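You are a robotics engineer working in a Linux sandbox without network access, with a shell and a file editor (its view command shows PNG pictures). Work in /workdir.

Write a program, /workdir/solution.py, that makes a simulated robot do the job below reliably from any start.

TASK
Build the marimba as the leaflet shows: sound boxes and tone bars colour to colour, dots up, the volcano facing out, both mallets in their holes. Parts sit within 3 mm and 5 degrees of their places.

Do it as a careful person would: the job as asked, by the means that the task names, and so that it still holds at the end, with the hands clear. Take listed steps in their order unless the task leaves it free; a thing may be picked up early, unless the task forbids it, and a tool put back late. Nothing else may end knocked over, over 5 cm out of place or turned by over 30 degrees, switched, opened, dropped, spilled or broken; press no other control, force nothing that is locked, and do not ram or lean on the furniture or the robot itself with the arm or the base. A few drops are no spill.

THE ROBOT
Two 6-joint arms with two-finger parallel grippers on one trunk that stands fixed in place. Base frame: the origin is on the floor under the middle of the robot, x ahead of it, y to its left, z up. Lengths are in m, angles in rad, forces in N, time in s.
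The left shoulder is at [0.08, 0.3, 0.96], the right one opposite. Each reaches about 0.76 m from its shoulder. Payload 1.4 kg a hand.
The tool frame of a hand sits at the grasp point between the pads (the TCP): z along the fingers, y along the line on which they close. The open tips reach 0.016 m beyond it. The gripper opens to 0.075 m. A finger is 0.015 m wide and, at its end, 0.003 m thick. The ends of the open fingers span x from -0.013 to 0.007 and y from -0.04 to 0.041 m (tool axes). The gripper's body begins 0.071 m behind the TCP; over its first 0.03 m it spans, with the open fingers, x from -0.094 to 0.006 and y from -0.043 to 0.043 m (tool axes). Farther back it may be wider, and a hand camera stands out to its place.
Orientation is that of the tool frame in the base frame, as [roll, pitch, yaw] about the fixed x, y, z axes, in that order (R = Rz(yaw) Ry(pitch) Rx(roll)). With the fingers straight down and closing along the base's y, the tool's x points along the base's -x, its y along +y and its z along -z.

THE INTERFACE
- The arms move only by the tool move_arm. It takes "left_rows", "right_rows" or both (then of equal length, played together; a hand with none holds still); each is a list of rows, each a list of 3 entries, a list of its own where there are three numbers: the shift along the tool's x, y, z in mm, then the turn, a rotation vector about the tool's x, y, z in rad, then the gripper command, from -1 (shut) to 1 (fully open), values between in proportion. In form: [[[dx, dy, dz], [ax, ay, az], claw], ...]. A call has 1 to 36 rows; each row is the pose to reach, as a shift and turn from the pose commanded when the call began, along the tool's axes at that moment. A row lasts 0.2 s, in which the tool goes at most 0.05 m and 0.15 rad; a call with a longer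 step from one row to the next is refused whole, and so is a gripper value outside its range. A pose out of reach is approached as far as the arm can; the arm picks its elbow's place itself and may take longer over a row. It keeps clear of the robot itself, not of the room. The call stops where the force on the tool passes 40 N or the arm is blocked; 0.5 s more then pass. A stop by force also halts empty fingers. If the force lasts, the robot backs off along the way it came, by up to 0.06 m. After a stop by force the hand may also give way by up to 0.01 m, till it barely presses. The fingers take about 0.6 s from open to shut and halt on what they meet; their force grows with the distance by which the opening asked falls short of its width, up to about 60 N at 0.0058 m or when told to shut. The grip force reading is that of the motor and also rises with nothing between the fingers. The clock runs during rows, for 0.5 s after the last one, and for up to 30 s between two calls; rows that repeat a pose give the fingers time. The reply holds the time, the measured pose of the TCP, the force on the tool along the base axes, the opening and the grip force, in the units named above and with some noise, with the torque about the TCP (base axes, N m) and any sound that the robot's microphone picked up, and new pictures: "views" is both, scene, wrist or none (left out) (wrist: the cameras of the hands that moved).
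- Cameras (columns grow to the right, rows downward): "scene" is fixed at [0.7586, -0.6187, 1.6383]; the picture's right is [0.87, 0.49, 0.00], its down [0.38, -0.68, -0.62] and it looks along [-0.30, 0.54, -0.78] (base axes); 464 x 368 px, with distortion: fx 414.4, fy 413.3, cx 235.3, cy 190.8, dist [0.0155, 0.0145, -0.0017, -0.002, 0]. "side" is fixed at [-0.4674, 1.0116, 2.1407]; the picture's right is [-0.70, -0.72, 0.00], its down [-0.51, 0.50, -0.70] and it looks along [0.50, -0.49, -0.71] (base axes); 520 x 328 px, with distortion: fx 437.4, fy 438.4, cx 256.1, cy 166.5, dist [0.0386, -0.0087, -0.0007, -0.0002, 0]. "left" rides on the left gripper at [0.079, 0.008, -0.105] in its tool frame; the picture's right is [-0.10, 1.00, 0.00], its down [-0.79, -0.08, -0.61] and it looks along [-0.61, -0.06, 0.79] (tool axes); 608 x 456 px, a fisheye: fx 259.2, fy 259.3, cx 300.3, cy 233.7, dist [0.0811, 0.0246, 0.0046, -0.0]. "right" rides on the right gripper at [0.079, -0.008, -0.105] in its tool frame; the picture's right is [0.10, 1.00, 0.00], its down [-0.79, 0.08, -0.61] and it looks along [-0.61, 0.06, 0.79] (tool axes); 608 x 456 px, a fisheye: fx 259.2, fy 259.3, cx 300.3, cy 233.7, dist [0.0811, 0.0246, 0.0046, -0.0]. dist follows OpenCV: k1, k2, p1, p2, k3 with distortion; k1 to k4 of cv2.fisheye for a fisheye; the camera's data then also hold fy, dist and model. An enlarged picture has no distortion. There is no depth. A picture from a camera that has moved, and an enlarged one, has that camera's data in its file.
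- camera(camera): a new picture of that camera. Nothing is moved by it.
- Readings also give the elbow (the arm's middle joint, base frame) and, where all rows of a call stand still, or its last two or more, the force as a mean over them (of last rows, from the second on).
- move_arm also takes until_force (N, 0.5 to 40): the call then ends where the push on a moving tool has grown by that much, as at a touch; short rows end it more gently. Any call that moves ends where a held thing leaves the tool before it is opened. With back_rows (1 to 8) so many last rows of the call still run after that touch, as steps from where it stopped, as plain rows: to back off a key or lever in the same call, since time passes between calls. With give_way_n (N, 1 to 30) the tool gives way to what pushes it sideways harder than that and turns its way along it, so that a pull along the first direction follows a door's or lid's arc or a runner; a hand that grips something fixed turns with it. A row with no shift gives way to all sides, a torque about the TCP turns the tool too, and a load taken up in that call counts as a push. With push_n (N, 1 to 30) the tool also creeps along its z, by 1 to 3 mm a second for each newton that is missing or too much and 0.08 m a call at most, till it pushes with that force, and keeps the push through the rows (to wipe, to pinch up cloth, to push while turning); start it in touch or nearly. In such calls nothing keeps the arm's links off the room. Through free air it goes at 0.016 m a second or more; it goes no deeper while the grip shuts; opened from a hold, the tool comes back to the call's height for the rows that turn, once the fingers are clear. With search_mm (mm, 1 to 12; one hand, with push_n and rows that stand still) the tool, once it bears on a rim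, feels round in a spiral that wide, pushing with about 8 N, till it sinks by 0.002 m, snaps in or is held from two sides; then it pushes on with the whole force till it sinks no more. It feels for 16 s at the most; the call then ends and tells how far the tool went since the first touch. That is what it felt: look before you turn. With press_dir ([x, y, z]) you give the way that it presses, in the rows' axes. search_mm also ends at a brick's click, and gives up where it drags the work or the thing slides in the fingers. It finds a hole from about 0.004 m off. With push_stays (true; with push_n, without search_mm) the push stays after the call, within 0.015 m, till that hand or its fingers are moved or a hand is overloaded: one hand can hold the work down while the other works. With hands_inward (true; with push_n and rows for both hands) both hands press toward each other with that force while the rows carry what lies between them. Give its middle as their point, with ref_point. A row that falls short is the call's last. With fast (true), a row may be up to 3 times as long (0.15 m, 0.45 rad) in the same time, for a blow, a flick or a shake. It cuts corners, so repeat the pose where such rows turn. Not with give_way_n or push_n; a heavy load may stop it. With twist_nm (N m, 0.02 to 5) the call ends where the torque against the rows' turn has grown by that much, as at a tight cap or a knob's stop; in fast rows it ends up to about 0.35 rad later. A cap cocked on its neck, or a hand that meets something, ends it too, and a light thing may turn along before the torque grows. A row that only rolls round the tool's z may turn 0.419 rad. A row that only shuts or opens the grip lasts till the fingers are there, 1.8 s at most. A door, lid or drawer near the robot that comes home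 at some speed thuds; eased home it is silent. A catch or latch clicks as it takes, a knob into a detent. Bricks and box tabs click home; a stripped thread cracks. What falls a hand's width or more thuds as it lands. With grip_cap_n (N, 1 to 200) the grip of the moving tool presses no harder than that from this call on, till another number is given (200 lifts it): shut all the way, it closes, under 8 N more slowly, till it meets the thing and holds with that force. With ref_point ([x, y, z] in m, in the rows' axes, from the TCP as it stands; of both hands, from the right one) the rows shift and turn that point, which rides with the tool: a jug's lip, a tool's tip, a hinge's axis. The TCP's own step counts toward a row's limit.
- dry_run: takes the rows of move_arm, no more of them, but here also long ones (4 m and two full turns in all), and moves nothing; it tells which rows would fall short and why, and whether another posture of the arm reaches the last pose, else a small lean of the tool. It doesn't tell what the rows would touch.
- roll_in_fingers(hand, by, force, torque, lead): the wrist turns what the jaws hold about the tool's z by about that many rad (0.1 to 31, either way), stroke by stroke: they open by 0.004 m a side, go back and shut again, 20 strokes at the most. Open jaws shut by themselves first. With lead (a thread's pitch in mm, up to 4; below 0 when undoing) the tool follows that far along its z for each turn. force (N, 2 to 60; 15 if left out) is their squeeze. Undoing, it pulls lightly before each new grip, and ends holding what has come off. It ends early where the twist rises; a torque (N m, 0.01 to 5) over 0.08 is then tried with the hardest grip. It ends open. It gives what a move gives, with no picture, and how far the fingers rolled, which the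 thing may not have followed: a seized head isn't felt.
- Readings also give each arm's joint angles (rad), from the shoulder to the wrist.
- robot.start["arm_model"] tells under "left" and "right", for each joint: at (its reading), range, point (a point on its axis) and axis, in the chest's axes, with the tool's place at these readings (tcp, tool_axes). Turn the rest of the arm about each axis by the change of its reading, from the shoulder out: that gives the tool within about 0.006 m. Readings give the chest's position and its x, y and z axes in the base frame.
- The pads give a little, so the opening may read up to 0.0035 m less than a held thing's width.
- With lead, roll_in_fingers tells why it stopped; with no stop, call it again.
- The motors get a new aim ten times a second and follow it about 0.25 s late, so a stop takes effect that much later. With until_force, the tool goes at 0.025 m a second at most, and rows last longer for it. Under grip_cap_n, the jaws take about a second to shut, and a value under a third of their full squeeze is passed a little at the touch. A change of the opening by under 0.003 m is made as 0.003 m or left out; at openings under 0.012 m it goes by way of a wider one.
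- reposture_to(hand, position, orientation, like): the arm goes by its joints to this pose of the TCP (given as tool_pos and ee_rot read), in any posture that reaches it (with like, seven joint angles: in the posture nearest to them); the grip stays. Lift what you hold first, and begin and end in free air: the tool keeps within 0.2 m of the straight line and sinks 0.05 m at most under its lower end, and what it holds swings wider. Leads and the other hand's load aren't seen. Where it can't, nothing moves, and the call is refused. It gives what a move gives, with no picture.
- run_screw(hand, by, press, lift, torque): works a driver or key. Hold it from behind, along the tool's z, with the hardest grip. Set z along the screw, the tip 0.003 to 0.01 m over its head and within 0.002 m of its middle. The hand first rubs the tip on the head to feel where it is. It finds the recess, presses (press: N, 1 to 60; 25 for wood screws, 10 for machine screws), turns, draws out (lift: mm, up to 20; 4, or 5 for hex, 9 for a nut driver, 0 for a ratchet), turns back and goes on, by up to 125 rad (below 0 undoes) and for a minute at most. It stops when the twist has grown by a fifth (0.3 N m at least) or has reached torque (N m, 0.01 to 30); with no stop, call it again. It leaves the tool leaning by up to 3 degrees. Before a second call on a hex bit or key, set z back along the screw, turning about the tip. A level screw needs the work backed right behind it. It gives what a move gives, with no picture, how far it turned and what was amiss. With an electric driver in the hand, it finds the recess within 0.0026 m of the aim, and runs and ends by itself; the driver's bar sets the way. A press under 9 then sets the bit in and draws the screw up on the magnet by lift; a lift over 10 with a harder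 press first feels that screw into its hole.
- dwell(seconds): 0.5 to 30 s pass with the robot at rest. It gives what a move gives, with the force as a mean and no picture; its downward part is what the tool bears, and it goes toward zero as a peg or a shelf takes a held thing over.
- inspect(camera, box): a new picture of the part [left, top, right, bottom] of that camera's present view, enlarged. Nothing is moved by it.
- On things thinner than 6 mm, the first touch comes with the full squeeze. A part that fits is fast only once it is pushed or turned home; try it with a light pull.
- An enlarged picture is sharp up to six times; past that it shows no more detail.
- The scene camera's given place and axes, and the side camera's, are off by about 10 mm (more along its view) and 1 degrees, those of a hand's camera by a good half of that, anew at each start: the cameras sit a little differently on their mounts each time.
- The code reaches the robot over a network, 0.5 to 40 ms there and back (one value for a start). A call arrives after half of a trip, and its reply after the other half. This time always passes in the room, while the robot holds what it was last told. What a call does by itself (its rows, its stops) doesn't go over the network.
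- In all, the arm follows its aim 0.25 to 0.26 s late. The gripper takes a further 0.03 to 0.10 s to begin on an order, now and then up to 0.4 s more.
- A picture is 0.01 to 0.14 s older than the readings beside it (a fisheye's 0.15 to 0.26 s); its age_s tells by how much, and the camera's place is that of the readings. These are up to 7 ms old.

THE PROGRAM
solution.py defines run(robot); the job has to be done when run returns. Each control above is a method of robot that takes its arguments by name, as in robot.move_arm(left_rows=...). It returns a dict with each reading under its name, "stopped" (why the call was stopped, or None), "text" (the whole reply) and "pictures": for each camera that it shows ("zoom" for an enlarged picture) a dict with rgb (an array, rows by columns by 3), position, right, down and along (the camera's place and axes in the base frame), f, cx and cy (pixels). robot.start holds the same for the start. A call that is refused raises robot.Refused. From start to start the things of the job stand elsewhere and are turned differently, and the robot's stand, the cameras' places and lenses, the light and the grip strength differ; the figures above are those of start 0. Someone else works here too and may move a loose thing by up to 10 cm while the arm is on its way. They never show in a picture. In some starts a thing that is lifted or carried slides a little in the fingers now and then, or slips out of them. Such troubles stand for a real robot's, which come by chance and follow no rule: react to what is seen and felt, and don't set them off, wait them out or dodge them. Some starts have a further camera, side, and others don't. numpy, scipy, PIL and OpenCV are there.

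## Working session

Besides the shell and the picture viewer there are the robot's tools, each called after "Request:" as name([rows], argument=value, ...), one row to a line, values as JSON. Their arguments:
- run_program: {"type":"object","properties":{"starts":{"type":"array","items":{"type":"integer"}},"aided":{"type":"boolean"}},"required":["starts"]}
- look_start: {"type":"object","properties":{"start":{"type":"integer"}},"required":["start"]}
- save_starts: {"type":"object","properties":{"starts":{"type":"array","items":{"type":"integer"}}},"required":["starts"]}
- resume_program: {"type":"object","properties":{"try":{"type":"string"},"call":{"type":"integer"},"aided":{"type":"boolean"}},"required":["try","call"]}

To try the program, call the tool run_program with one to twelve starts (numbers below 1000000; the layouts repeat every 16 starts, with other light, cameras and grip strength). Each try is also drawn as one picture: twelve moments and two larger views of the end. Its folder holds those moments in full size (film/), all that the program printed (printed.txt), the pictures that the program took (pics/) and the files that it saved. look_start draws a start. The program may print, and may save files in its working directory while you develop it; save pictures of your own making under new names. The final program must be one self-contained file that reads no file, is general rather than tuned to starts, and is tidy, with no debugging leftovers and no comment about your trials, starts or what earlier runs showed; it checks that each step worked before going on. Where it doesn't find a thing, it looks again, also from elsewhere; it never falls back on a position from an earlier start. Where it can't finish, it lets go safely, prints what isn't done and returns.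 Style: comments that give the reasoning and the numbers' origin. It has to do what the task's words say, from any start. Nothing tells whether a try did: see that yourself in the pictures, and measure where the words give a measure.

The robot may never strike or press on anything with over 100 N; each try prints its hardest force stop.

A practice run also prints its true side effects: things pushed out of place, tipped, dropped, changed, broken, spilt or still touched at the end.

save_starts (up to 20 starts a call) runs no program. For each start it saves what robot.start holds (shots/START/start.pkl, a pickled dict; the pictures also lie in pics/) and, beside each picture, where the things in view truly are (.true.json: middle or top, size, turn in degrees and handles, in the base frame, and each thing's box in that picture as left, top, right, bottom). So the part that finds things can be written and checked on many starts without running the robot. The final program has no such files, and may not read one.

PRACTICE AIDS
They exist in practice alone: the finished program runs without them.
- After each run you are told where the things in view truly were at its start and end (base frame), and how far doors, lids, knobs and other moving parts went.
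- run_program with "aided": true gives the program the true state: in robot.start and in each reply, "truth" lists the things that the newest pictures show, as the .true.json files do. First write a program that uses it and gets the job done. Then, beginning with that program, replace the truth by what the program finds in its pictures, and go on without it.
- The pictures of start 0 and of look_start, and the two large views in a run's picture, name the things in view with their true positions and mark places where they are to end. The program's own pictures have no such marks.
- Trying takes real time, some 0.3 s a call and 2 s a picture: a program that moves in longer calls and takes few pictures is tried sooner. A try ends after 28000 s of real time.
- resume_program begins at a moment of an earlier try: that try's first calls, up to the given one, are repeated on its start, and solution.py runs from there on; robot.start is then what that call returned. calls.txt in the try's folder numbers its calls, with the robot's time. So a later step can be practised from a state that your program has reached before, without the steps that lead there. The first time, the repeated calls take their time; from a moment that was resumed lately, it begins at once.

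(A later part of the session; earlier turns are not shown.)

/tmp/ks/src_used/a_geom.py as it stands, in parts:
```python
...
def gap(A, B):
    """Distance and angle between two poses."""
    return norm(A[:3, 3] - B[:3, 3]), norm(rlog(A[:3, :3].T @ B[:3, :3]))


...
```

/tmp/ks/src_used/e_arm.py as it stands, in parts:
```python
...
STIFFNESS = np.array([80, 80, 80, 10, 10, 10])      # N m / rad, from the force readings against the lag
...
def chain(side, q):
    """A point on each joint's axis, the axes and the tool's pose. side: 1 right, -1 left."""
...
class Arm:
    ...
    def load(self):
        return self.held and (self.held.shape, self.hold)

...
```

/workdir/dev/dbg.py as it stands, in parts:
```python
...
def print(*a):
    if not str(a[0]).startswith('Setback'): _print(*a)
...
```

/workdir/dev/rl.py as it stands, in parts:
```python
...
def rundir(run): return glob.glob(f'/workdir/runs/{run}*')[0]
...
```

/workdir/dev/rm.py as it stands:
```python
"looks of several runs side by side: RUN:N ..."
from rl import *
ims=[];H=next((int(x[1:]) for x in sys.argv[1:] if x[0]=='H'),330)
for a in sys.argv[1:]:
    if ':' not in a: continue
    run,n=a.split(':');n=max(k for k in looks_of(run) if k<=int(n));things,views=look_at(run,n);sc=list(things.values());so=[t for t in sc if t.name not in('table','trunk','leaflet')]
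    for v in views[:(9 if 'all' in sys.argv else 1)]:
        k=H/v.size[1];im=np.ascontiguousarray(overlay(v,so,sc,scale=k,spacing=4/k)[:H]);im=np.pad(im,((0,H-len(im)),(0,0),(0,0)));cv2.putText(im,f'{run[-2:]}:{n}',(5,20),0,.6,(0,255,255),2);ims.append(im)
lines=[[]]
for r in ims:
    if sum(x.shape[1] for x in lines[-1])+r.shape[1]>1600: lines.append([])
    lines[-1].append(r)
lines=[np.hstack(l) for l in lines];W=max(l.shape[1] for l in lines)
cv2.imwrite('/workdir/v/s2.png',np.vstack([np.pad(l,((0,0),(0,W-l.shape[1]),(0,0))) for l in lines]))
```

View /workdir/v/s2.png

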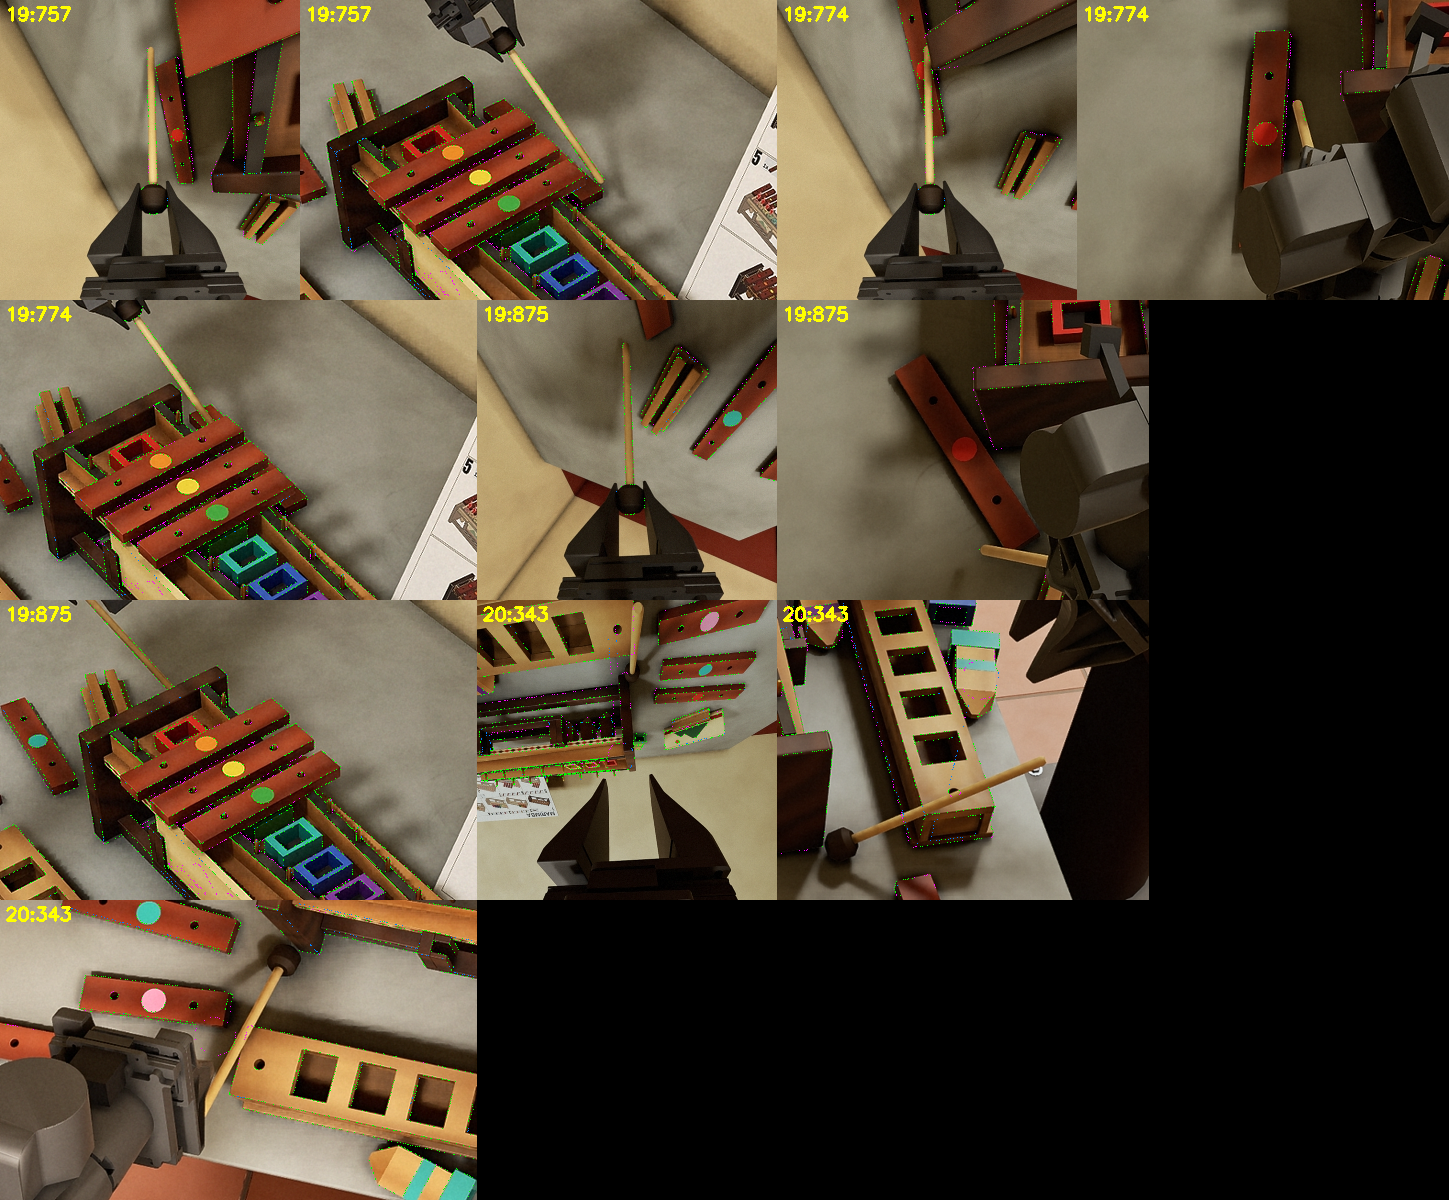

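```bash
cd /workdir; lg(){ echo == $1; awk -F'[][ ]' -v a=$2 -v b=$3 '$2>=a && $2<=b' runs/018_start$1/log.txt | grep -v -E "doubt|search|options" | cut -c1-140 | sed -E 's/ t[0-9]+ r[0-9]+//; s/eye \[[^]]*\]//'; }; lg 22 346 396; lg 22 436 455 | grep -v look; lg 25 472 492| grep -v look; lg 20 318 343;  cd dev; export OMP_NUM_THREADS=1; python rm.py 018_start22:349 018_start22:374 018_start22:396 018_start22:438 018_start22:506 H300 all
```

```text
== 22
[346] look r 3  frame 0.84/967 0.2; blueB 0.77/211 0.5 
[346] put blue box [-0.   0.1  0.4] 0.8deg
[346] DO | push frame R(-106,6)
[350] look r 3  frame 0.80/911 0.1 
[353] haul [-0.2  0.8  1.7] [0. 0. 0.] [9.2, 3.7, -0.2]
[354] haul [-5.   1.6 -3.2] [-0.   0.1  0. ] [8.4, 2.9, 0.2]
[355] haul [-5.1  2.7 -0.7] [-0.7  0.3  0. ] [10.9, 2.9, -0.1]
[356] haul [-10.9   0.7  -5.8] [-1.3  0.7  0. ] [11.8, 3.5, 0.1]
[357] haul [ -6.9  -3.6 -12.7] [-2.8  0.8  0. ] [9.1, 2.0, 1.9]
[358] haul [ 2.6 -0.3 -0.9] [-3.7  0.3  0. ] [8.0, 3.1, 1.8]
[359] haul [ 3.1  0.6 -0.1] [-3.3  0.3  0. ] [8.9, 2.1, 1.1]
[360] haul [-2.1  0.9 -1.4] [-2.9  0.3  0. ] [9.6, 4.5, 1.2]
[361] haul [-7.4 -0.5 -6.6] [-3.2  0.4  0. ] [9.8, 2.5, 0.7]
[362] haul [-6.9 -1.1 -6.8] [-4.2  0.4  0. ] [7.9, 0.7, 2.3]
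[363] haul [-6.2 -1.  -6.3] [-5.1  0.2  0. ] [6.4, -0.9, 4.9]
[364] haul [-5.8 -1.1 -6. ] [-5.9  0.1  0. ] [6.9, -0.8, 4.7]
[365] haul [-5.6 -1.4 -5.9] [-6.6 -0.   0. ] [6.2, -1.0, 5.8]
[366] haul [-5.5 -1.3 -5.8] [-7.3 -0.2  0. ] [7.1, -0.5, 5.2]
[367] haul [-5.4 -1.3 -5.7] [-8.1 -0.4  0. ] [6.9, -0.7, 4.9]
[374] look r 3  frame 0.80/941 1.3; blueB 0.45/212 
[374] nudged frame went [-0.3 -0.2 -0. ] -0deg planned [-94.7  11.2   0. ] -7deg
[374] SETBACK the frame hardly moved
[374] DO | push frame R(9,24)
[378] look r 3  frame 0.80/789 0.8; greenb 0.38/64 0.8; purpleb 0.49/46 0.9 
[381] haul [ 0.2  1.2 -2. ] [0. 0. 0.] [-12.0, -2.8, -2.7]
[382] haul [-1.3  6.3 -4. ] [0.  0.2 0. ] [-11.8, -3.6, -2.4]
[383] haul [ 1.7 14.2 -4.4] [-0.1  1.   0. ] [-12.4, -7.8, -1.9]
[384] haul [ 1.6 13.2 -4.4] [0.1 2.8 0. ] [-7.2, -7.9, 2.7]
[385] haul [ 1.8 12.6 -4. ] [0.3 4.5 0. ] [-0.6, -7.7, 6.3]
[386] haul [ 1.6 11.7 -3.4] [0.5 6.2 0. ] [-4.5, -11.1, 4.4]
[387] haul [ 1.1 11.4 -4.5] [0.7 7.7 0. ] [9.1, -7.4, 10.3]
[388] haul [ 0.9 10.6 -4. ] [0.9 9.2 0. ] [9.9, -8.4, 10.0]
[389] haul [ 1.4 10.  -2.2] [ 1.  10.5  0. ] [-0.7, -12.3, 6.3]
[396] look r 3  frame 0.80/781 0.2; greenb 0.42/38 0.3; purpleb 0.48/32 0.3 
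[396] nudged frame went [ 0.2  0.2 -0. ] -0deg planned [ 3.7 22.7  0. ] 2deg
[396] SETBACK the frame hardly moved
[396] DO | push frame R(-9,24)
== 22
[443] haul [-4.9  3.4  1.6] [0. 0. 0.] [12.8, 2.6, 0.0]
[444] haul [-12.3   3.4  -1.9] [-0.6  0.4  0. ] [13.2, 0.9, -0.1]
[445] haul [-11.4   6.4  -5. ] [-2.2  0.9  0. ] [15.2, 0.1, -0.1]
[446] haul [-8.5  1.9 -9.6] [-3.7  1.7  0. ] [14.7, -0.7, 1.6]
[447] haul [-14.8   3.8 -12.7] [-4.8  2.   0. ] [14.9, -1.6, 2.6]
[448] haul [ -5.8   3.9 -16.6] [-6.8  2.5  0. ] [14.0, -1.8, 3.8]
[449] haul [-12.    5.7 -18.5] [-7.5  3.   0. ] [14.1, -3.0, 4.2]
[450] haul [-11.4   4.9 -21.3] [-9.1  3.7  0. ] [15.2, -4.5, 6.9]
[451] haul [-18.8   6.3 -19.2] [-10.6   4.3   0. ] [14.3, -6.7, 12.0]
[452] haul [ -9.4   6.5 -31.6] [-13.    5.2   0. ] [15.0, -7.6, 10.7]
[453] haul [-20.6   9.5 -29.8] [-14.2   6.    0. ] [16.5, -8.7, 16.3]
[455] afresh right False
[455] SETBACK the right arm was stopped: stopped in row 4 (right hand): the arm was blocked (hand on something outside); the comm
== 25
[472] put teal box [-0.5 -0.6  0.7] 0.7deg
[472] DO | push frame R(-86,9)
[480] haul [-5.8  0.9 -0.3] [0. 0. 0.] [13.1, -0.6, -1.0]
[481] haul [-14.    1.6  -5.1] [-0.8  0.1  0. ] [13.7, -1.8, -0.4]
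[482] haul [-16.7   2.  -10.5] [-2.6  0.3  0. ] [15.6, -1.8, -0.2]
[483] haul [-11.5   2.8 -15.1] [-4.7  0.6  0. ] [14.9, -2.1, 2.9]
[484] haul [-12.2   3.2 -17.2] [-6.2  1.   0. ] [14.0, -3.2, 3.6]
[485] haul [ -8.7   3.9 -16.4] [-7.8  1.4  0. ] [11.7, -4.3, 3.3]
[486] haul [  1.2   3.4 -15.7] [-9.   1.9  0. ] [13.0, -4.9, 5.6]
[487] haul [  4.3   3.3 -15.3] [-8.8  2.3  0. ] [11.5, -5.3, 6.5]
== 20
[320] look l 3  frame 0.75/1226 0.1; rack 0.63/332 0.2; secondM 0.46/142 0.3 
[320] lowered [-0.1 45.7 33.9] zmax 34.2
[324] look l 3  frame 0.79/696 0.1; rack 0.76/428 0.1; redB 0.39/37; orangeB 0.39/47; secondM 
[327] lined miss 3.5 moved 2.2
[330] look l 3  frame 0.78/688 0.2; rack 0.78/424 0.3; redB 0.42/39; orangeB 0.44/49; secondM 
[333] lined miss 2.4 moved 0.1
[334] stroke short [-0.  -1.3 -0.4  1.7  0.  -0.1]
[338] look l 3  frame 0.75/686 0.0; rack 0.72/439 0.2; blueB 0.31/33 0.3; yellowB 0.35/29; red
[338] lowered [ 0.1 -3.4 -1.7] zmax -1.6
[343] look l 3  frame 0.77/732 0.1; rack 0.65/438 0.1; blueB 0.26/33 0.2; yellowB 0.42/40; ora
[343] SETBACK the second mallet isn't where it should be
```

View /workdir/v/s2.png

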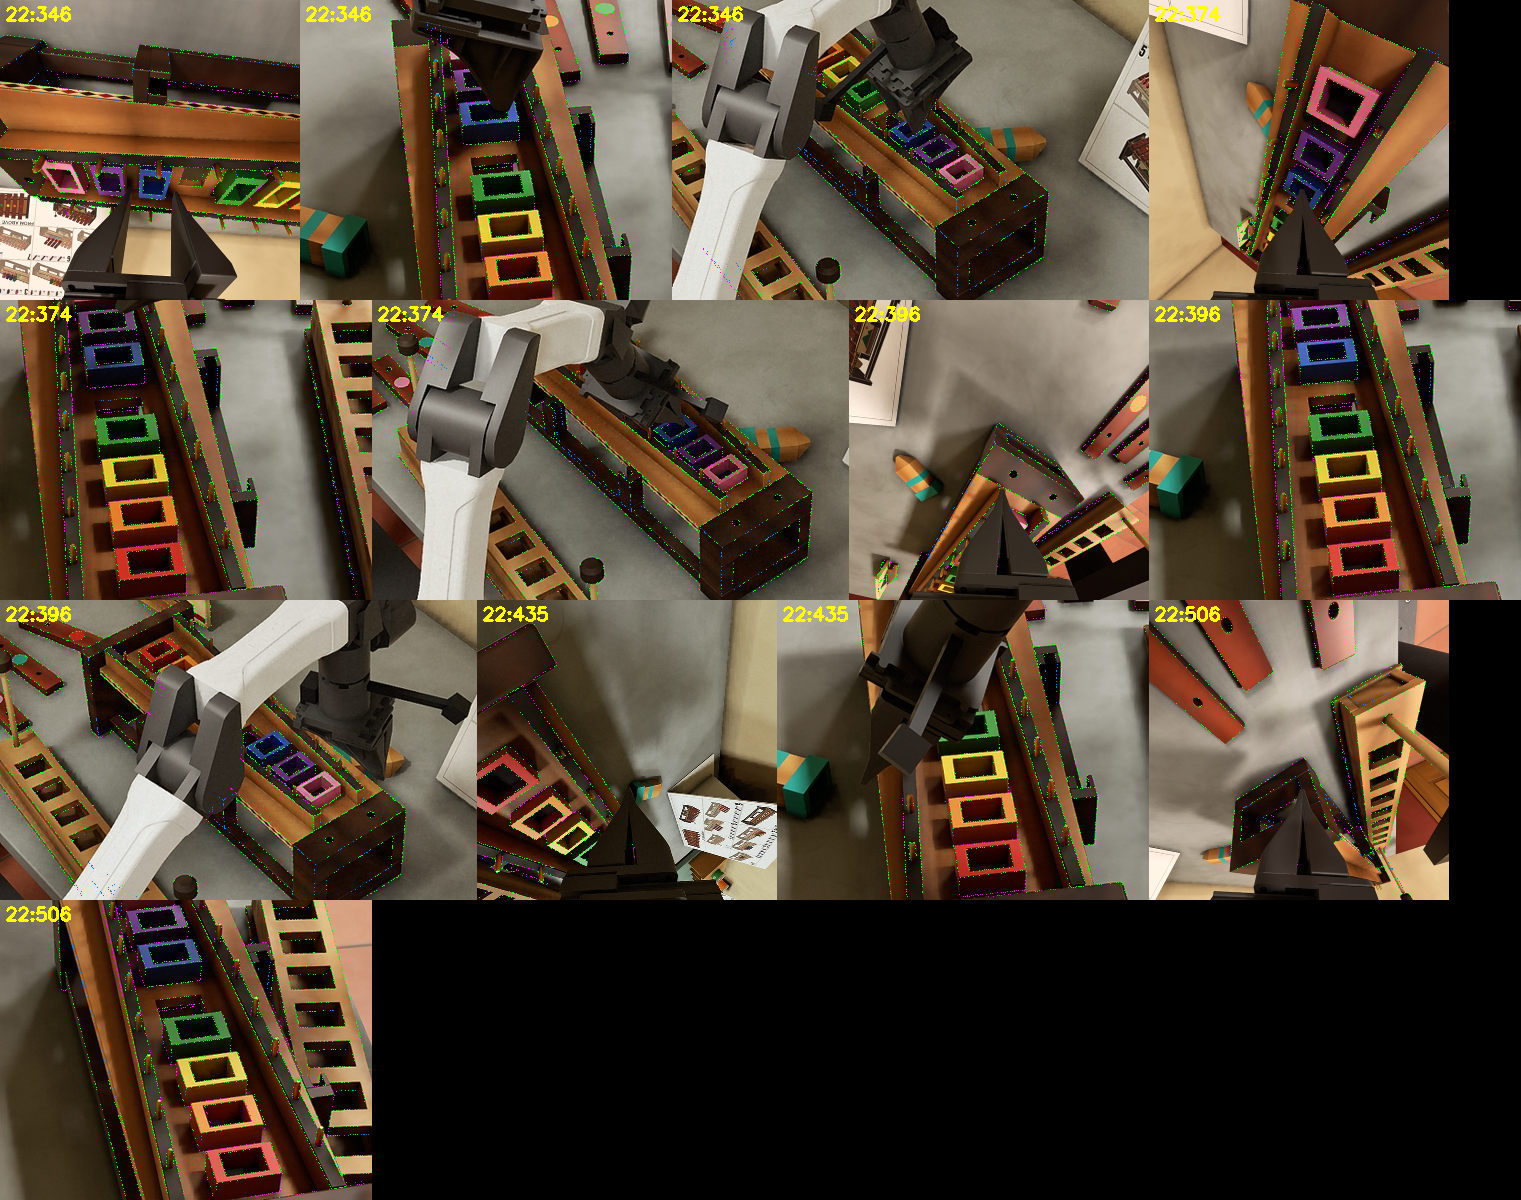

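```bash
cd /workdir/dev; export OMP_NUM_THREADS=1; grep -h "SETBACK the right arm was" ../runs/018_start22/log.txt | cut -c1-400; cat > rq.py <<'EOF'
from rl import *
for arg in sys.argv[1:]:
    run,a,b=arg.split(':');a,b=int(a),int(b);M=pickle.load(open(rundir(run)+'/moves.pkl','rb'));print('==',arg)
    for n,side,m0,a0,aims,m1,held,fn in M:
        if a<=n<=b:
            P,AX,t1=chain(side,m1);ta=chain(side,aims[-1])[2];J=np.cross(AX,t1[:3,3]-P);tau=(aims[-1]-m1)*STIFFNESS
            f=np.linalg.lstsq(J/STIFFNESS[:,None],aims[-1]-m1,rcond=None)[0]
            print(n,'tcp',np.round(t1[:3,3]*1000),'cmd-tcp %.0f mm %.2f rad'%(gap(t1,ta)[0]*1000,gap(t1,ta)[1]),'dq',np.round((aims[-1]-m1)*1000).astype(int),'f',np.round(f,1))
    print('tool z',t1[:3,2],'y',t1[:3,1])
EOF
python rq.py 018_start22:448:456 018_start22:472:481 018_start22:387:389 018_start25:483:487; grep -n "STIFFNESS =\|STIFFNESS,\|FRICTION =" ../src/e_arm.py; sed -n '/^FRAME\|^def frame/,/^PANEL/p' ../src/c_models.py | head -70; grep -n "RACK\b" ../src/c_models.py
```

```text
[455 t825 r2782] SETBACK the right arm was stopped: stopped in row 4 (right hand): the arm was blocked (hand on something outside); the commanded pose is now the measured one
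== 018_start22:448:456
448 tcp [ 534. -194.  887.] cmd-tcp 65 mm 0.22 rad dq [ 41   1  56 140 -84  46] f [-7.6  3.5 -1.1]
449 tcp [ 530. -192.  889.] cmd-tcp 66 mm 0.22 rad dq [ 46   6  49 140 -87  53] f [-7.8  3.7 -1.2]
450 tcp [ 517. -186.  892.] cmd-tcp 80 mm 0.27 rad dq [  54   17   54  160 -129   59] f [-8.8  5.3 -3. ]
451 tcp [ 513. -183.  890.] cmd-tcp 110 mm 0.37 rad dq [  62   55   78  191 -172   77] f [-8.7  5.9 -9.6]
452 tcp [ 491. -179.  902.] cmd-tcp 114 mm 0.41 rad dq [  67   41   82  231 -189   72] f [-11.6   6.5  -7.8]
453 tcp [ 491. -178.  899.] cmd-tcp 136 mm 0.48 rad dq [  79   75   93  233 -245   96] f [-10.9   8.3 -13.3]
455 tcp [ 497. -182.  908.] cmd-tcp 163 mm 0.59 rad dq [  95   89  105  312 -291  108] f [-14.5   9.8 -15. ]
tool z [ 0.41  0.02 -0.91] y [-0.91  0.   -0.41]
== 018_start22:472:481
472 tcp [550. -34. 893.] cmd-tcp 19 mm 0.02 rad dq [  7  27  20 -28  16  16] f [ 3.3  0.4 -4.5]
473 tcp [540. -29. 893.] cmd-tcp 18 mm 0.05 rad dq [  9 -42  23 -29  18  16] f [-0.7 -0.3  4.1]
474 tcp [537. -26. 897.] cmd-tcp 18 mm 0.03 rad dq [ 17 -37  16  -3  -7  17] f [-2.6  0.4  4.1]
475 tcp [533. -24. 899.] cmd-tcp 34 mm 0.08 rad dq [ 38 -35  18  66 -49  26] f [-7.1  1.   4.8]
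476 tcp [526. -22. 903.] cmd-tcp 47 mm 0.13 rad dq [ 53 -33  31  68 -88  30] f [-8.2  2.9  3.6]
477 tcp [514. -15. 909.] cmd-tcp 65 mm 0.19 rad dq [  69  -17   33   69 -138   52] f [-9.1  5.4  1.5]
478 tcp [496.   2. 910.] cmd-tcp 67 mm 0.21 rad dq [  68   -9   28   54 -158   64] f [-8.8  6.3  0.4]
479 tcp [495.   7. 905.] cmd-tcp 86 mm 0.26 rad dq [  78   35   29   73 -184   74] f [-7.9  7.6 -5.1]
480 tcp [464.  30. 905.] cmd-tcp 69 mm 0.23 rad dq [  59  -13   29  117 -164   62] f [-11.9   3.9   1.3]
481 tcp [473.  22. 932.] cmd-tcp 25 mm 0.04 rad dq [ -8 -37 -25  25 -19 -15] f [-4.  -0.9  6.1]
tool z [ 0.45  0.3  -0.84] y [-0.87  0.36 -0.34]
== 018_start22:387:389
387 tcp [ 560. -239.  888.] cmd-tcp 69 mm 0.20 rad dq [  71   25   22 -104 -153  -32] f [ 2.8  8.9 -5.5]
388 tcp [ 560. -239.  888.] cmd-tcp 77 mm 0.22 rad dq [  78   25   19 -113 -176  -35] f [ 2.9 10.3 -5.5]
389 tcp [ 560. -238.  888.] cmd-tcp 85 mm 0.25 rad dq [  85   26   14 -121 -198  -38] f [ 3.  11.7 -5.4]
tool z [ 0.03 -0.02 -1.  ] y [-0.92 -0.39 -0.02]
== 018_start25:483:487
483 tcp [ 593. -256.  833.] cmd-tcp 55 mm 0.19 rad dq [ 18 -11  57 142 -19  -8] f [-6.6  0.2  0.2]
484 tcp [ 582. -255.  835.] cmd-tcp 58 mm 0.20 rad dq [ 22   4  50 146 -14   7] f [-6.2  0.7 -1.4]
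485 tcp [ 567. -254.  834.] cmd-tcp 69 mm 0.24 rad dq [ 27   8  60 161 -36  28] f [-6.7  2.3 -2. ]
486 tcp [ 545. -252.  833.] cmd-tcp 69 mm 0.24 rad dq [ 32  21  57 151 -31  17] f [-5.5  2.9 -4.2]
487 tcp [ 530. -250.  833.] cmd-tcp 66 mm 0.22 rad dq [ 35  25  53 137 -34 -10] f [-4.6  3.2 -5.3]
tool z [ 0.43  0.36 -0.83] y [-0.22  0.93  0.29]
19:STIFFNESS = np.array([80, 80, 80, 10, 10, 10])      # N m / rad, from the force readings against the lag
def frame_shape():
    """x runs from the tall wall to the block; the panel's guides are on the -y side."""
    wall, deck_z = cuboid((-219, -201), (-84.5, 84.5), (0, RAIL)), (DECK - 9.5, DECK)
    pieces = [(wall, "dark"), (cuboid((-92, 92), (-89.4, -70), (SILL - 7, SILL)), "dark")]
    pieces += [(cuboid((200, 241.5), (-70, 70), zs), "dark") for zs in ((83, DECK), (0, 27.5))]
    pieces += slotted((-201, 200), slot_x(np.arange(8)), 14.7, 18.7, deck_z)
    blocks = [wall, pieces[1][0], cuboid((200, 241.5), (-70, 70), (0, DECK)), cuboid((-201, 200), (-70, 70), deck_z)]
    for s in (-1, 1):
        rail = np.array([(x, s * rail_y(x) + dy, z) for x in (-201, 200) for dy in (-5.3, 5.3) for z in (DECK, RAIL)])
        felt = np.c_[rail[:, :2], np.tile([RAIL, RAIL + 0.05], 4)]
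        stretcher = cuboid((-201, 200), (s * 50, s * 66), (8, 24))
        pieces += [(rail, "wood"), (felt, "felt"), (stretcher, "dark"), disc(222, s * 32, DECK, 4.8, "hole"),
                   (cuboid((-201, 200), (s * 18.7, s * 70), deck_z), "wood"),
                   (cuboid((200, 241.5), (s * 52, s * 70), (27.5, 83)), "dark"),
                   (cuboid((s * 81.7, s * 92), (-89.4, -70), (SILL, DECK)), "dark")]
        pieces += [(cuboid((s * 68.3, s * 81.7), ys, (SILL, DECK)), "dark") for ys in ((-89.4, -86), (-76.6, -70))]
        blocks += [rail, stretcher, cuboid((s * 68, s * 92), (-89.4, -70), (SILL, DECK))]
        for x in slot_x(np.arange(8)):
            y = s * rail_y(x)
            pieces.append((lathe(x, y, [(2.3, RAIL), (2.3, PIN_TOP - 4), (1.2, PIN_TOP - 0.5)], 8), "brass", "round"))
            blocks.append(cuboid((x - 2.5, x + 2.5), (y - 2.5, y + 2.5), (RAIL, PIN_TOP)))
    return Shape(pieces, blocks)


def rack_shape():
    pieces = [(cuboid((-240, 240), (-36, 36), (0, 6)), "wood")]
    pieces += slotted((-240, 240), (np.arange(8) - 3.5) * 50, 15.8, 19.9, (39, 49))
    for s in (-1, 1):
        pieces += [(cuboid((-240, 240), (s * 19.9, s * 30), (6, 49)), "wood"), disc(s * 222, 0, 49, 4.9, "hole")]
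    return Shape(pieces, [pieces[0][0], cuboid((-240, 240), (-30, 30), (0, 49))])


def bar_shape(k):
    """The origin is in the middle, the dot on the +z side."""
    half = bar_length(k) / 2
    holes = [disc(0, s * rail_y(slot_x(k)), z, 3.5, "hole") for s in (-1, 1) for z in (6, -6.1)]
    return Shape([(cuboid((-15, 15), (-half, half), (-6, 6)), "bar"), disc(0, 0, 6, 10.7, COLOURS[k])] + holes)


def box_shape(k):
    """The origin is in the middle, the collar and the mouth at the +z end."""
    top, colour = box_length(k) / 2, COLOURS[k]
    collar = frustum((15, 23, top - 20), (15, 23, top))
    body = frustum((2.3, 3.3, -top), (14, 18.4, 20 - top), (14, 18.4, top - 20))
    band, mouth = frustum((14.1, 18.5, top - 48), (14.1, 18.5, top - 36)), frustum((10.6, 14.8, top), (10.6, 14.8, top + 0.1))
    return Shape([(collar, colour), (body, "wood"), (band, colour), (mouth, "hole")], [collar, body[4:], body[:8]])


def panel_pieces(middle=0):
    """The picture is on the -y side; middle is the height of the panel's middle."""
    def painted(outline, paint, style=""):
        return [(x, y, z + middle) for x, z in outline for y in (-4.1, -4)], paint, style

    return [(cuboid((-80, 80), (-4, 4), (middle - 31, middle + 31)), "cream"),
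            painted(grid((-78, 78), (-24, -14.5)), "maroon"),
            painted([(-46.5, -11.5), (-12, 20.5), (-2.5, 20.5), (31.5, -11.5)], "pine"),
            painted([(7.5, -11.5), (28.5, 8), (49.5, -11.5)], "pine"),
            painted(lathe(41, 17.5, [(6, 0)])[:, :2], "red", "round")]


def stand_pieces():
    return [(cuboid((-49.5, 49.5), ys, zs), "wood")
            for ys, zs in (((-25, 25), (0, 6)), ((-17.3, -4.8), (6, 24.6)), ((4.8, 17.3), (6, 24.6)))]


def mallet_shape():
    """The origin is at the foot of the stick."""
    head = lathe(0, 0, [(8.5, 172), (12.8, 177), (12.8, 191), (7.5, 196)], 16)
    return Shape([(lathe(0, 0, [(3.9, 0), (3.9, 172)]), "stick", "round"), (head, "head", "round")],
                 [cuboid((-4, 4), (-4, 4), (0, 172)), cuboid((-12.5, 12.5), (-12.5, 12.5), (172, 196))])
132:FRAME, RACK = frame_shape(), rack_shape()
```

```bash
cd /workdir; lg(){ echo == $1; awk -F'[][ ]' -v a=$2 -v b=$3 '$2>=a && $2<=b' runs/018_start$1/log.txt | grep -v -E "doubt|haul" | cut -c1-150 | sed -E 's/ t[0-9]+ r[0-9]+//; s/eye \[[^]]*\]//'; }; lg 21 519 597 | grep -v "look\|lined\|stroke"| head -40; lg 20 393 470 | grep -v search; cd dev; export OMP_NUM_THREADS=1; python rm.py 018_start21:535 018_start21:597 018_start20:408 018_start20:436 018_start20:453 H290 all
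```

```text
== 21
[519] put purple box [-0.6  0.6  0.8] 0.4deg
[519] search pink box 4 35 inf 1.432 1.099
[519] options [(31.8)]
[519] search pink box 12 174 27.3 1.432 0.478
[519] search pink box 1 4 inf 1.432 1.156
[519] search pink box 1 3 inf 1.432 1.156
[519] search rack 3 523 7.9 0.0 0.0
[519] search frame 3 874 inf -0.0 -0.0
[519] options [(27.3), (38.0), (36.7), (9.4), (inf)]
[519] DO | push rack R(65,-19)
[535] SETBACK the rack isn't where it should be
[548] reviewed ['rack'] near missing []
[548] DO | pinkB L2.1h
[555] reached pink box miss 1.4 room 4.4 open 49 off(tool) [-1.2 -0.   0.5] q [-0.1, 0.39, 2.59, 0.41, 1.28, 0.86]
[556] closed 35.0/36.8
[558] DO H
[567] reached pink box miss 0.9 room 5.0 open 48 off(tool) [ 0.6  0.1 -0.6] q [0.79, 0.21, 2.57, -0.61, 0.6, -1.54]
[568] closed 29.1/30.0
[572] DO p0.3
[593] lowered [-0.3  0.7  1.7] zmax 1.7
[597] put pink box [0.1 0.6 0.6] 0.3deg
[597] search rack 1 1 inf 0.156 0.156
[597] options [(inf)]
[597] search panel 1 1 inf 1.307 1.307
[597] options [(inf)]
[597] search panel 1 1 inf 1.307 1.307
[597] search rack 1 1 inf 0.0 0.0
[597] search frame 3 835 inf -0.0 -0.0
[597] options [(inf), (inf), (inf)]
[597] SETBACK the panel can't be reached
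[597] search rack 1 1 inf 0.156 0.156
[597] options [(inf)]
[597] search panel 1 1 inf 1.307 1.307
[597] options [(inf)]
[597] search panel 1 1 inf 1.307 1.307
[597] search rack 1 1 inf 0.0 0.0
[597] search frame 3 835 inf -0.0 -0.0
[597] options [(inf), (inf), (inf)]
[597] SETBACK the panel can't be reached
== 20
[393] look l 3  frame 0.74/457 0.0; greenB 0.78/292 5.3 
[393] nudged green box went [-23.8   3.7  -0. ] -0deg planned [-28.2  10.7   0. ] -2deg
[393] options [(6.5)]
[393] DO | drag greenB L(-28,26)
[397] look l 3  frame 0.72/437 0.0; greenB 0.44/5 0.8 
[408] look l 3  frame 0.76/502 0.1; greenB 0.40/12 0.9 SUS {'green box'}
[408] SETBACK the green box isn't where it should be
[413] look l 1  frame 0.76/135 0.0; rack 0.44/130 0.4 SUS {'green box'}
[415] look l 1  frame 0.76/431 0.2; secondM 0.43/33 0.1 SUS {'green box'}
[417] look l 1  frame 0.78/279 0.4 SUS {'green box'}
[417] part 2 green box 3.91 0.79 [742.8 313.2 754.5]
[417] reviewed ['green box'] near missing []
[417] options [(8.9)]
[417] DO | drag greenB L(-38,36)
[421] look l 3  frame 0.74/510 0.2; greenB 0.70/507 0.3 
[436] look l 3  frame 0.75/521 0.1; stand 0.45/95 0.6; greenB 0.75/492 0.6 
[436] nudged green box went [-8.4 15.3 -0. ] 16deg planned [-30.3  29.    0. ] 1deg
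[436] options [(9.1)]
[436] DO | drag greenB L(-21,48)
[440] look l 3  frame 0.76/517 0.6; greenB 0.70/469 0.5 
[453] look l 3  frame 0.72/554 0.0; greenB 0.76/452 0.4 
[453] nudged green box went [0.3 0.3 0. ] 0deg planned [-16.4  25.   -0. ] -19deg
[453] SETBACK the green box hardly moved
[453] options [(9.3)]
[453] DO | drag greenB L(-15,35)
[457] look l 3  frame 0.68/494 0.1; greenB 0.74/541 0.5 
[468] look l 3  frame 0.78/500 0.3; greenB 0.72/404 0.7 
[468] nudged green box went [-0.9 -0.4  0. ] -0deg planned [-11.5  24.   -0. ] 10deg
[468] SETBACK the green box hardly moved
[468] options [(10.1)]
[468] DO | drag greenB L(-15,35)
```

View /workdir/v/s2.png

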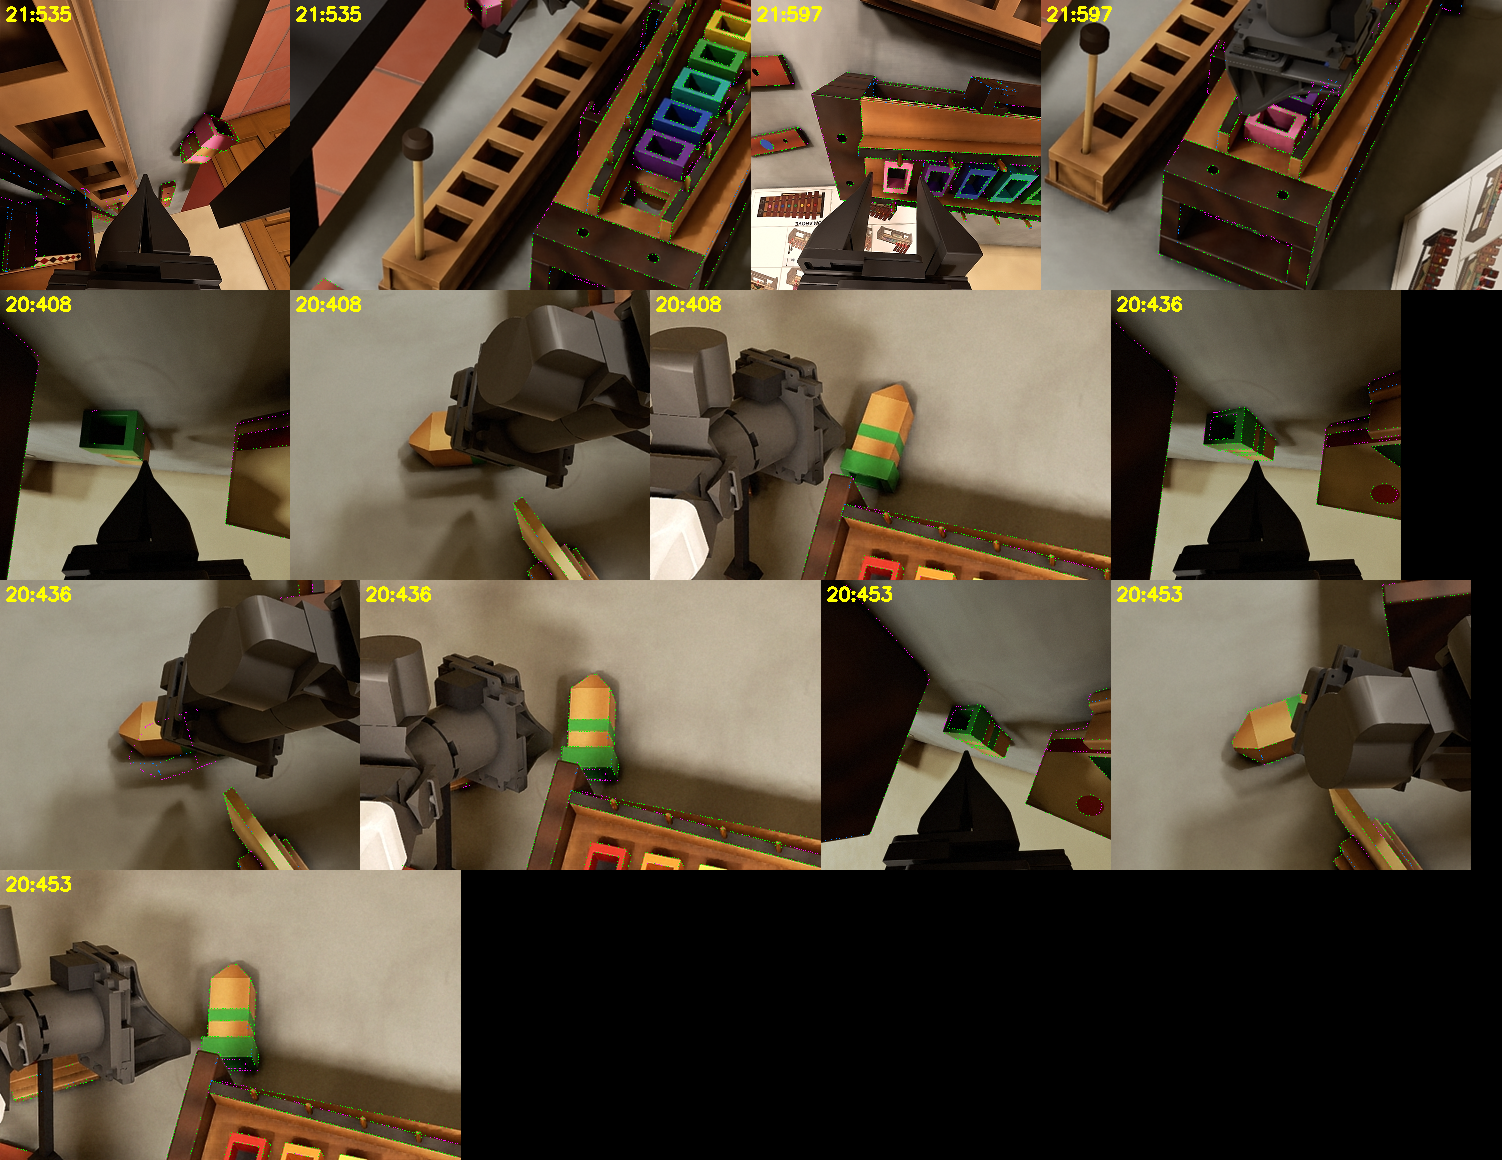

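```bash
cd /workdir; grep -h reached runs/018*/log.txt | python -c "
import sys,re
for l in sys.stdin:
    q=eval(l[l.rindex('['):])
    if q[2]<0.62: print(re.sub(r' t\d+ r\d+','',l.strip()))
"; sed -n 1,30p src/e_arm.py; grep -n "^def " src/a_geom.py src/b_shape.py src/d_fit.py | cut -d: -f3 | tr '\n' ' '
```

```text
[362] reached green box miss 6.5 room 2.9 open 54 off(tool) [ 6.2 -0.8  1.4] q [-0.05, 1.42, 0.61, 0.29, 1.37, -0.17]
# ======================================================================================
# The arms: kinematics, a model of their errors, and moves that allow for joint friction
# ======================================================================================

# Link lengths and joint ranges (less a reserve for the friction allowance) from the robot's arm_model.
UPPER_ARM, FOREARM, ELBOW_KINK = 0.264, np.hypot(0.245, 0.06), np.arctan2(0.06, 0.245)
WRIST_LINK, WRIST_TO_TCP = 0.074, np.array([0.044, 0, 0.1663])
FINGERS_DOWN = np.diag([-1.0, 1.0, -1.0])
LOWEST = np.array([-1.7, -1.45, 0.46, -1.49, 0.27, -2.01])
HIGHEST = np.array([1.7, 1.98, 2.75, 1.49, 2.87, 2.01])
FULL_OPENING = 0.075

# How far each joint stays behind its aim (friction over stiffness), and each link behind its motor.
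FRICTION, FRICTION_BY_LOAD = np.array([0.007, 0.011, 0.019, 0.023, 0.016, 0.014]), np.array([0, 0.0018, 0, 0, 0, 0])
DROOP = np.array([0, 0.0004, 0.0006, 0, 0, 0])
BACKLASH = np.array([0.0028, 0.0011, 0.0007, 0.0015, 0.0024, 0.0026])
# Friction at rest is a third higher than in motion, which makes for a least step of each joint.
LEAST_STEP, JOINT_SETS = np.array([0.003, 0.012, 0.011, 0.007, 0.004, 0.006]), grid(*[(0, 1)] * 6)
STIFFNESS = np.array([80, 80, 80, 10, 10, 10])      # N m / rad, from the force readings against the lag

# The unknowns of an arm and their spread: the pose of its base, the joints' zeros, their sag
# per N m, the backlash, the camera's seat, and a remainder that changes as the joints move.
BASE, ZERO, SAG, LASH, SEAT, REST = (slice(k, k + 6) for k in range(0, 36, 6))
USUAL_ERRORS = np.concatenate([[0, 0, -0.002, 0, -0.013, 0], [0, 0, 0.007, 0, 0, 0], [0, 0.001, 0.0007, 0.005, 0.002, 0],
                               BACKLASH, [0.001, 0.0024, -0.0028, 0, 0, 0], np.zeros(6)])
ERROR_SPREAD = np.concatenate([[0.02, 0.02, 0.003, 0.007, 0.009, 0.015], [0.01, 0.009, 0.01, 0.033, 0.025, 0.03],
                               [1e-6, 0.0007, 0.0012, 0.004, 0.004, 0.002], [0.0004] * 6,
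                               [0.004, 0.004, 0.009, 0.008, 0.008, 0.008], [0.0008] * 3 + [0.0015] * 3])


def turn_about(axis, angle) def rx(angle) def ry(angle) def rz(angle) def pose(R=np.eye(3), p=(0, 0, 0)) def shift(p) def inv(T) def carry(T, points) def spot(T, point) def rexp(v) def rlog(R) def norm(v) def unit(v) def gap(A, B) def blend(A, B, shares) def heading(T) def grid(*axes) def leading(flags) def cuboid(xs, ys, zs) def frustum(*levels) def lathe(x, y, levels, sides=12) def rod(start, end, radius, sides=10) def trace(origin, rays, things) def block_axes(corners) def clearance(moving, fixed, enough, pads=0.0) def blocks_at(blocks, T) def to_lab(rgb) def round_off(rgb) def colour_codes(rgb) def colour_odds() def camera_pose(picture) def lookup(image, pixels, smooth=True) def apply_moves(freedoms, amounts) def fit_roughly(views, sought, scene, freedoms, tries=500, rounds=7) def fit_finely(views, sought, scene, freedoms, reaches=(6, 3), most=700) def fit(views, sought, scene, freedoms) def matches(views, things, scene) def match(views, thing, scene) Traceback (most recent call last):
  File "<string>", line 4, in <module>
    q=eval(l[l.rindex('['):])
  File "<string>", line 1
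    [597 t1138 r3475] SETBACK the panel can't be reached
                                           ^
SyntaxError: unterminated string literal (detected at line 1)
```

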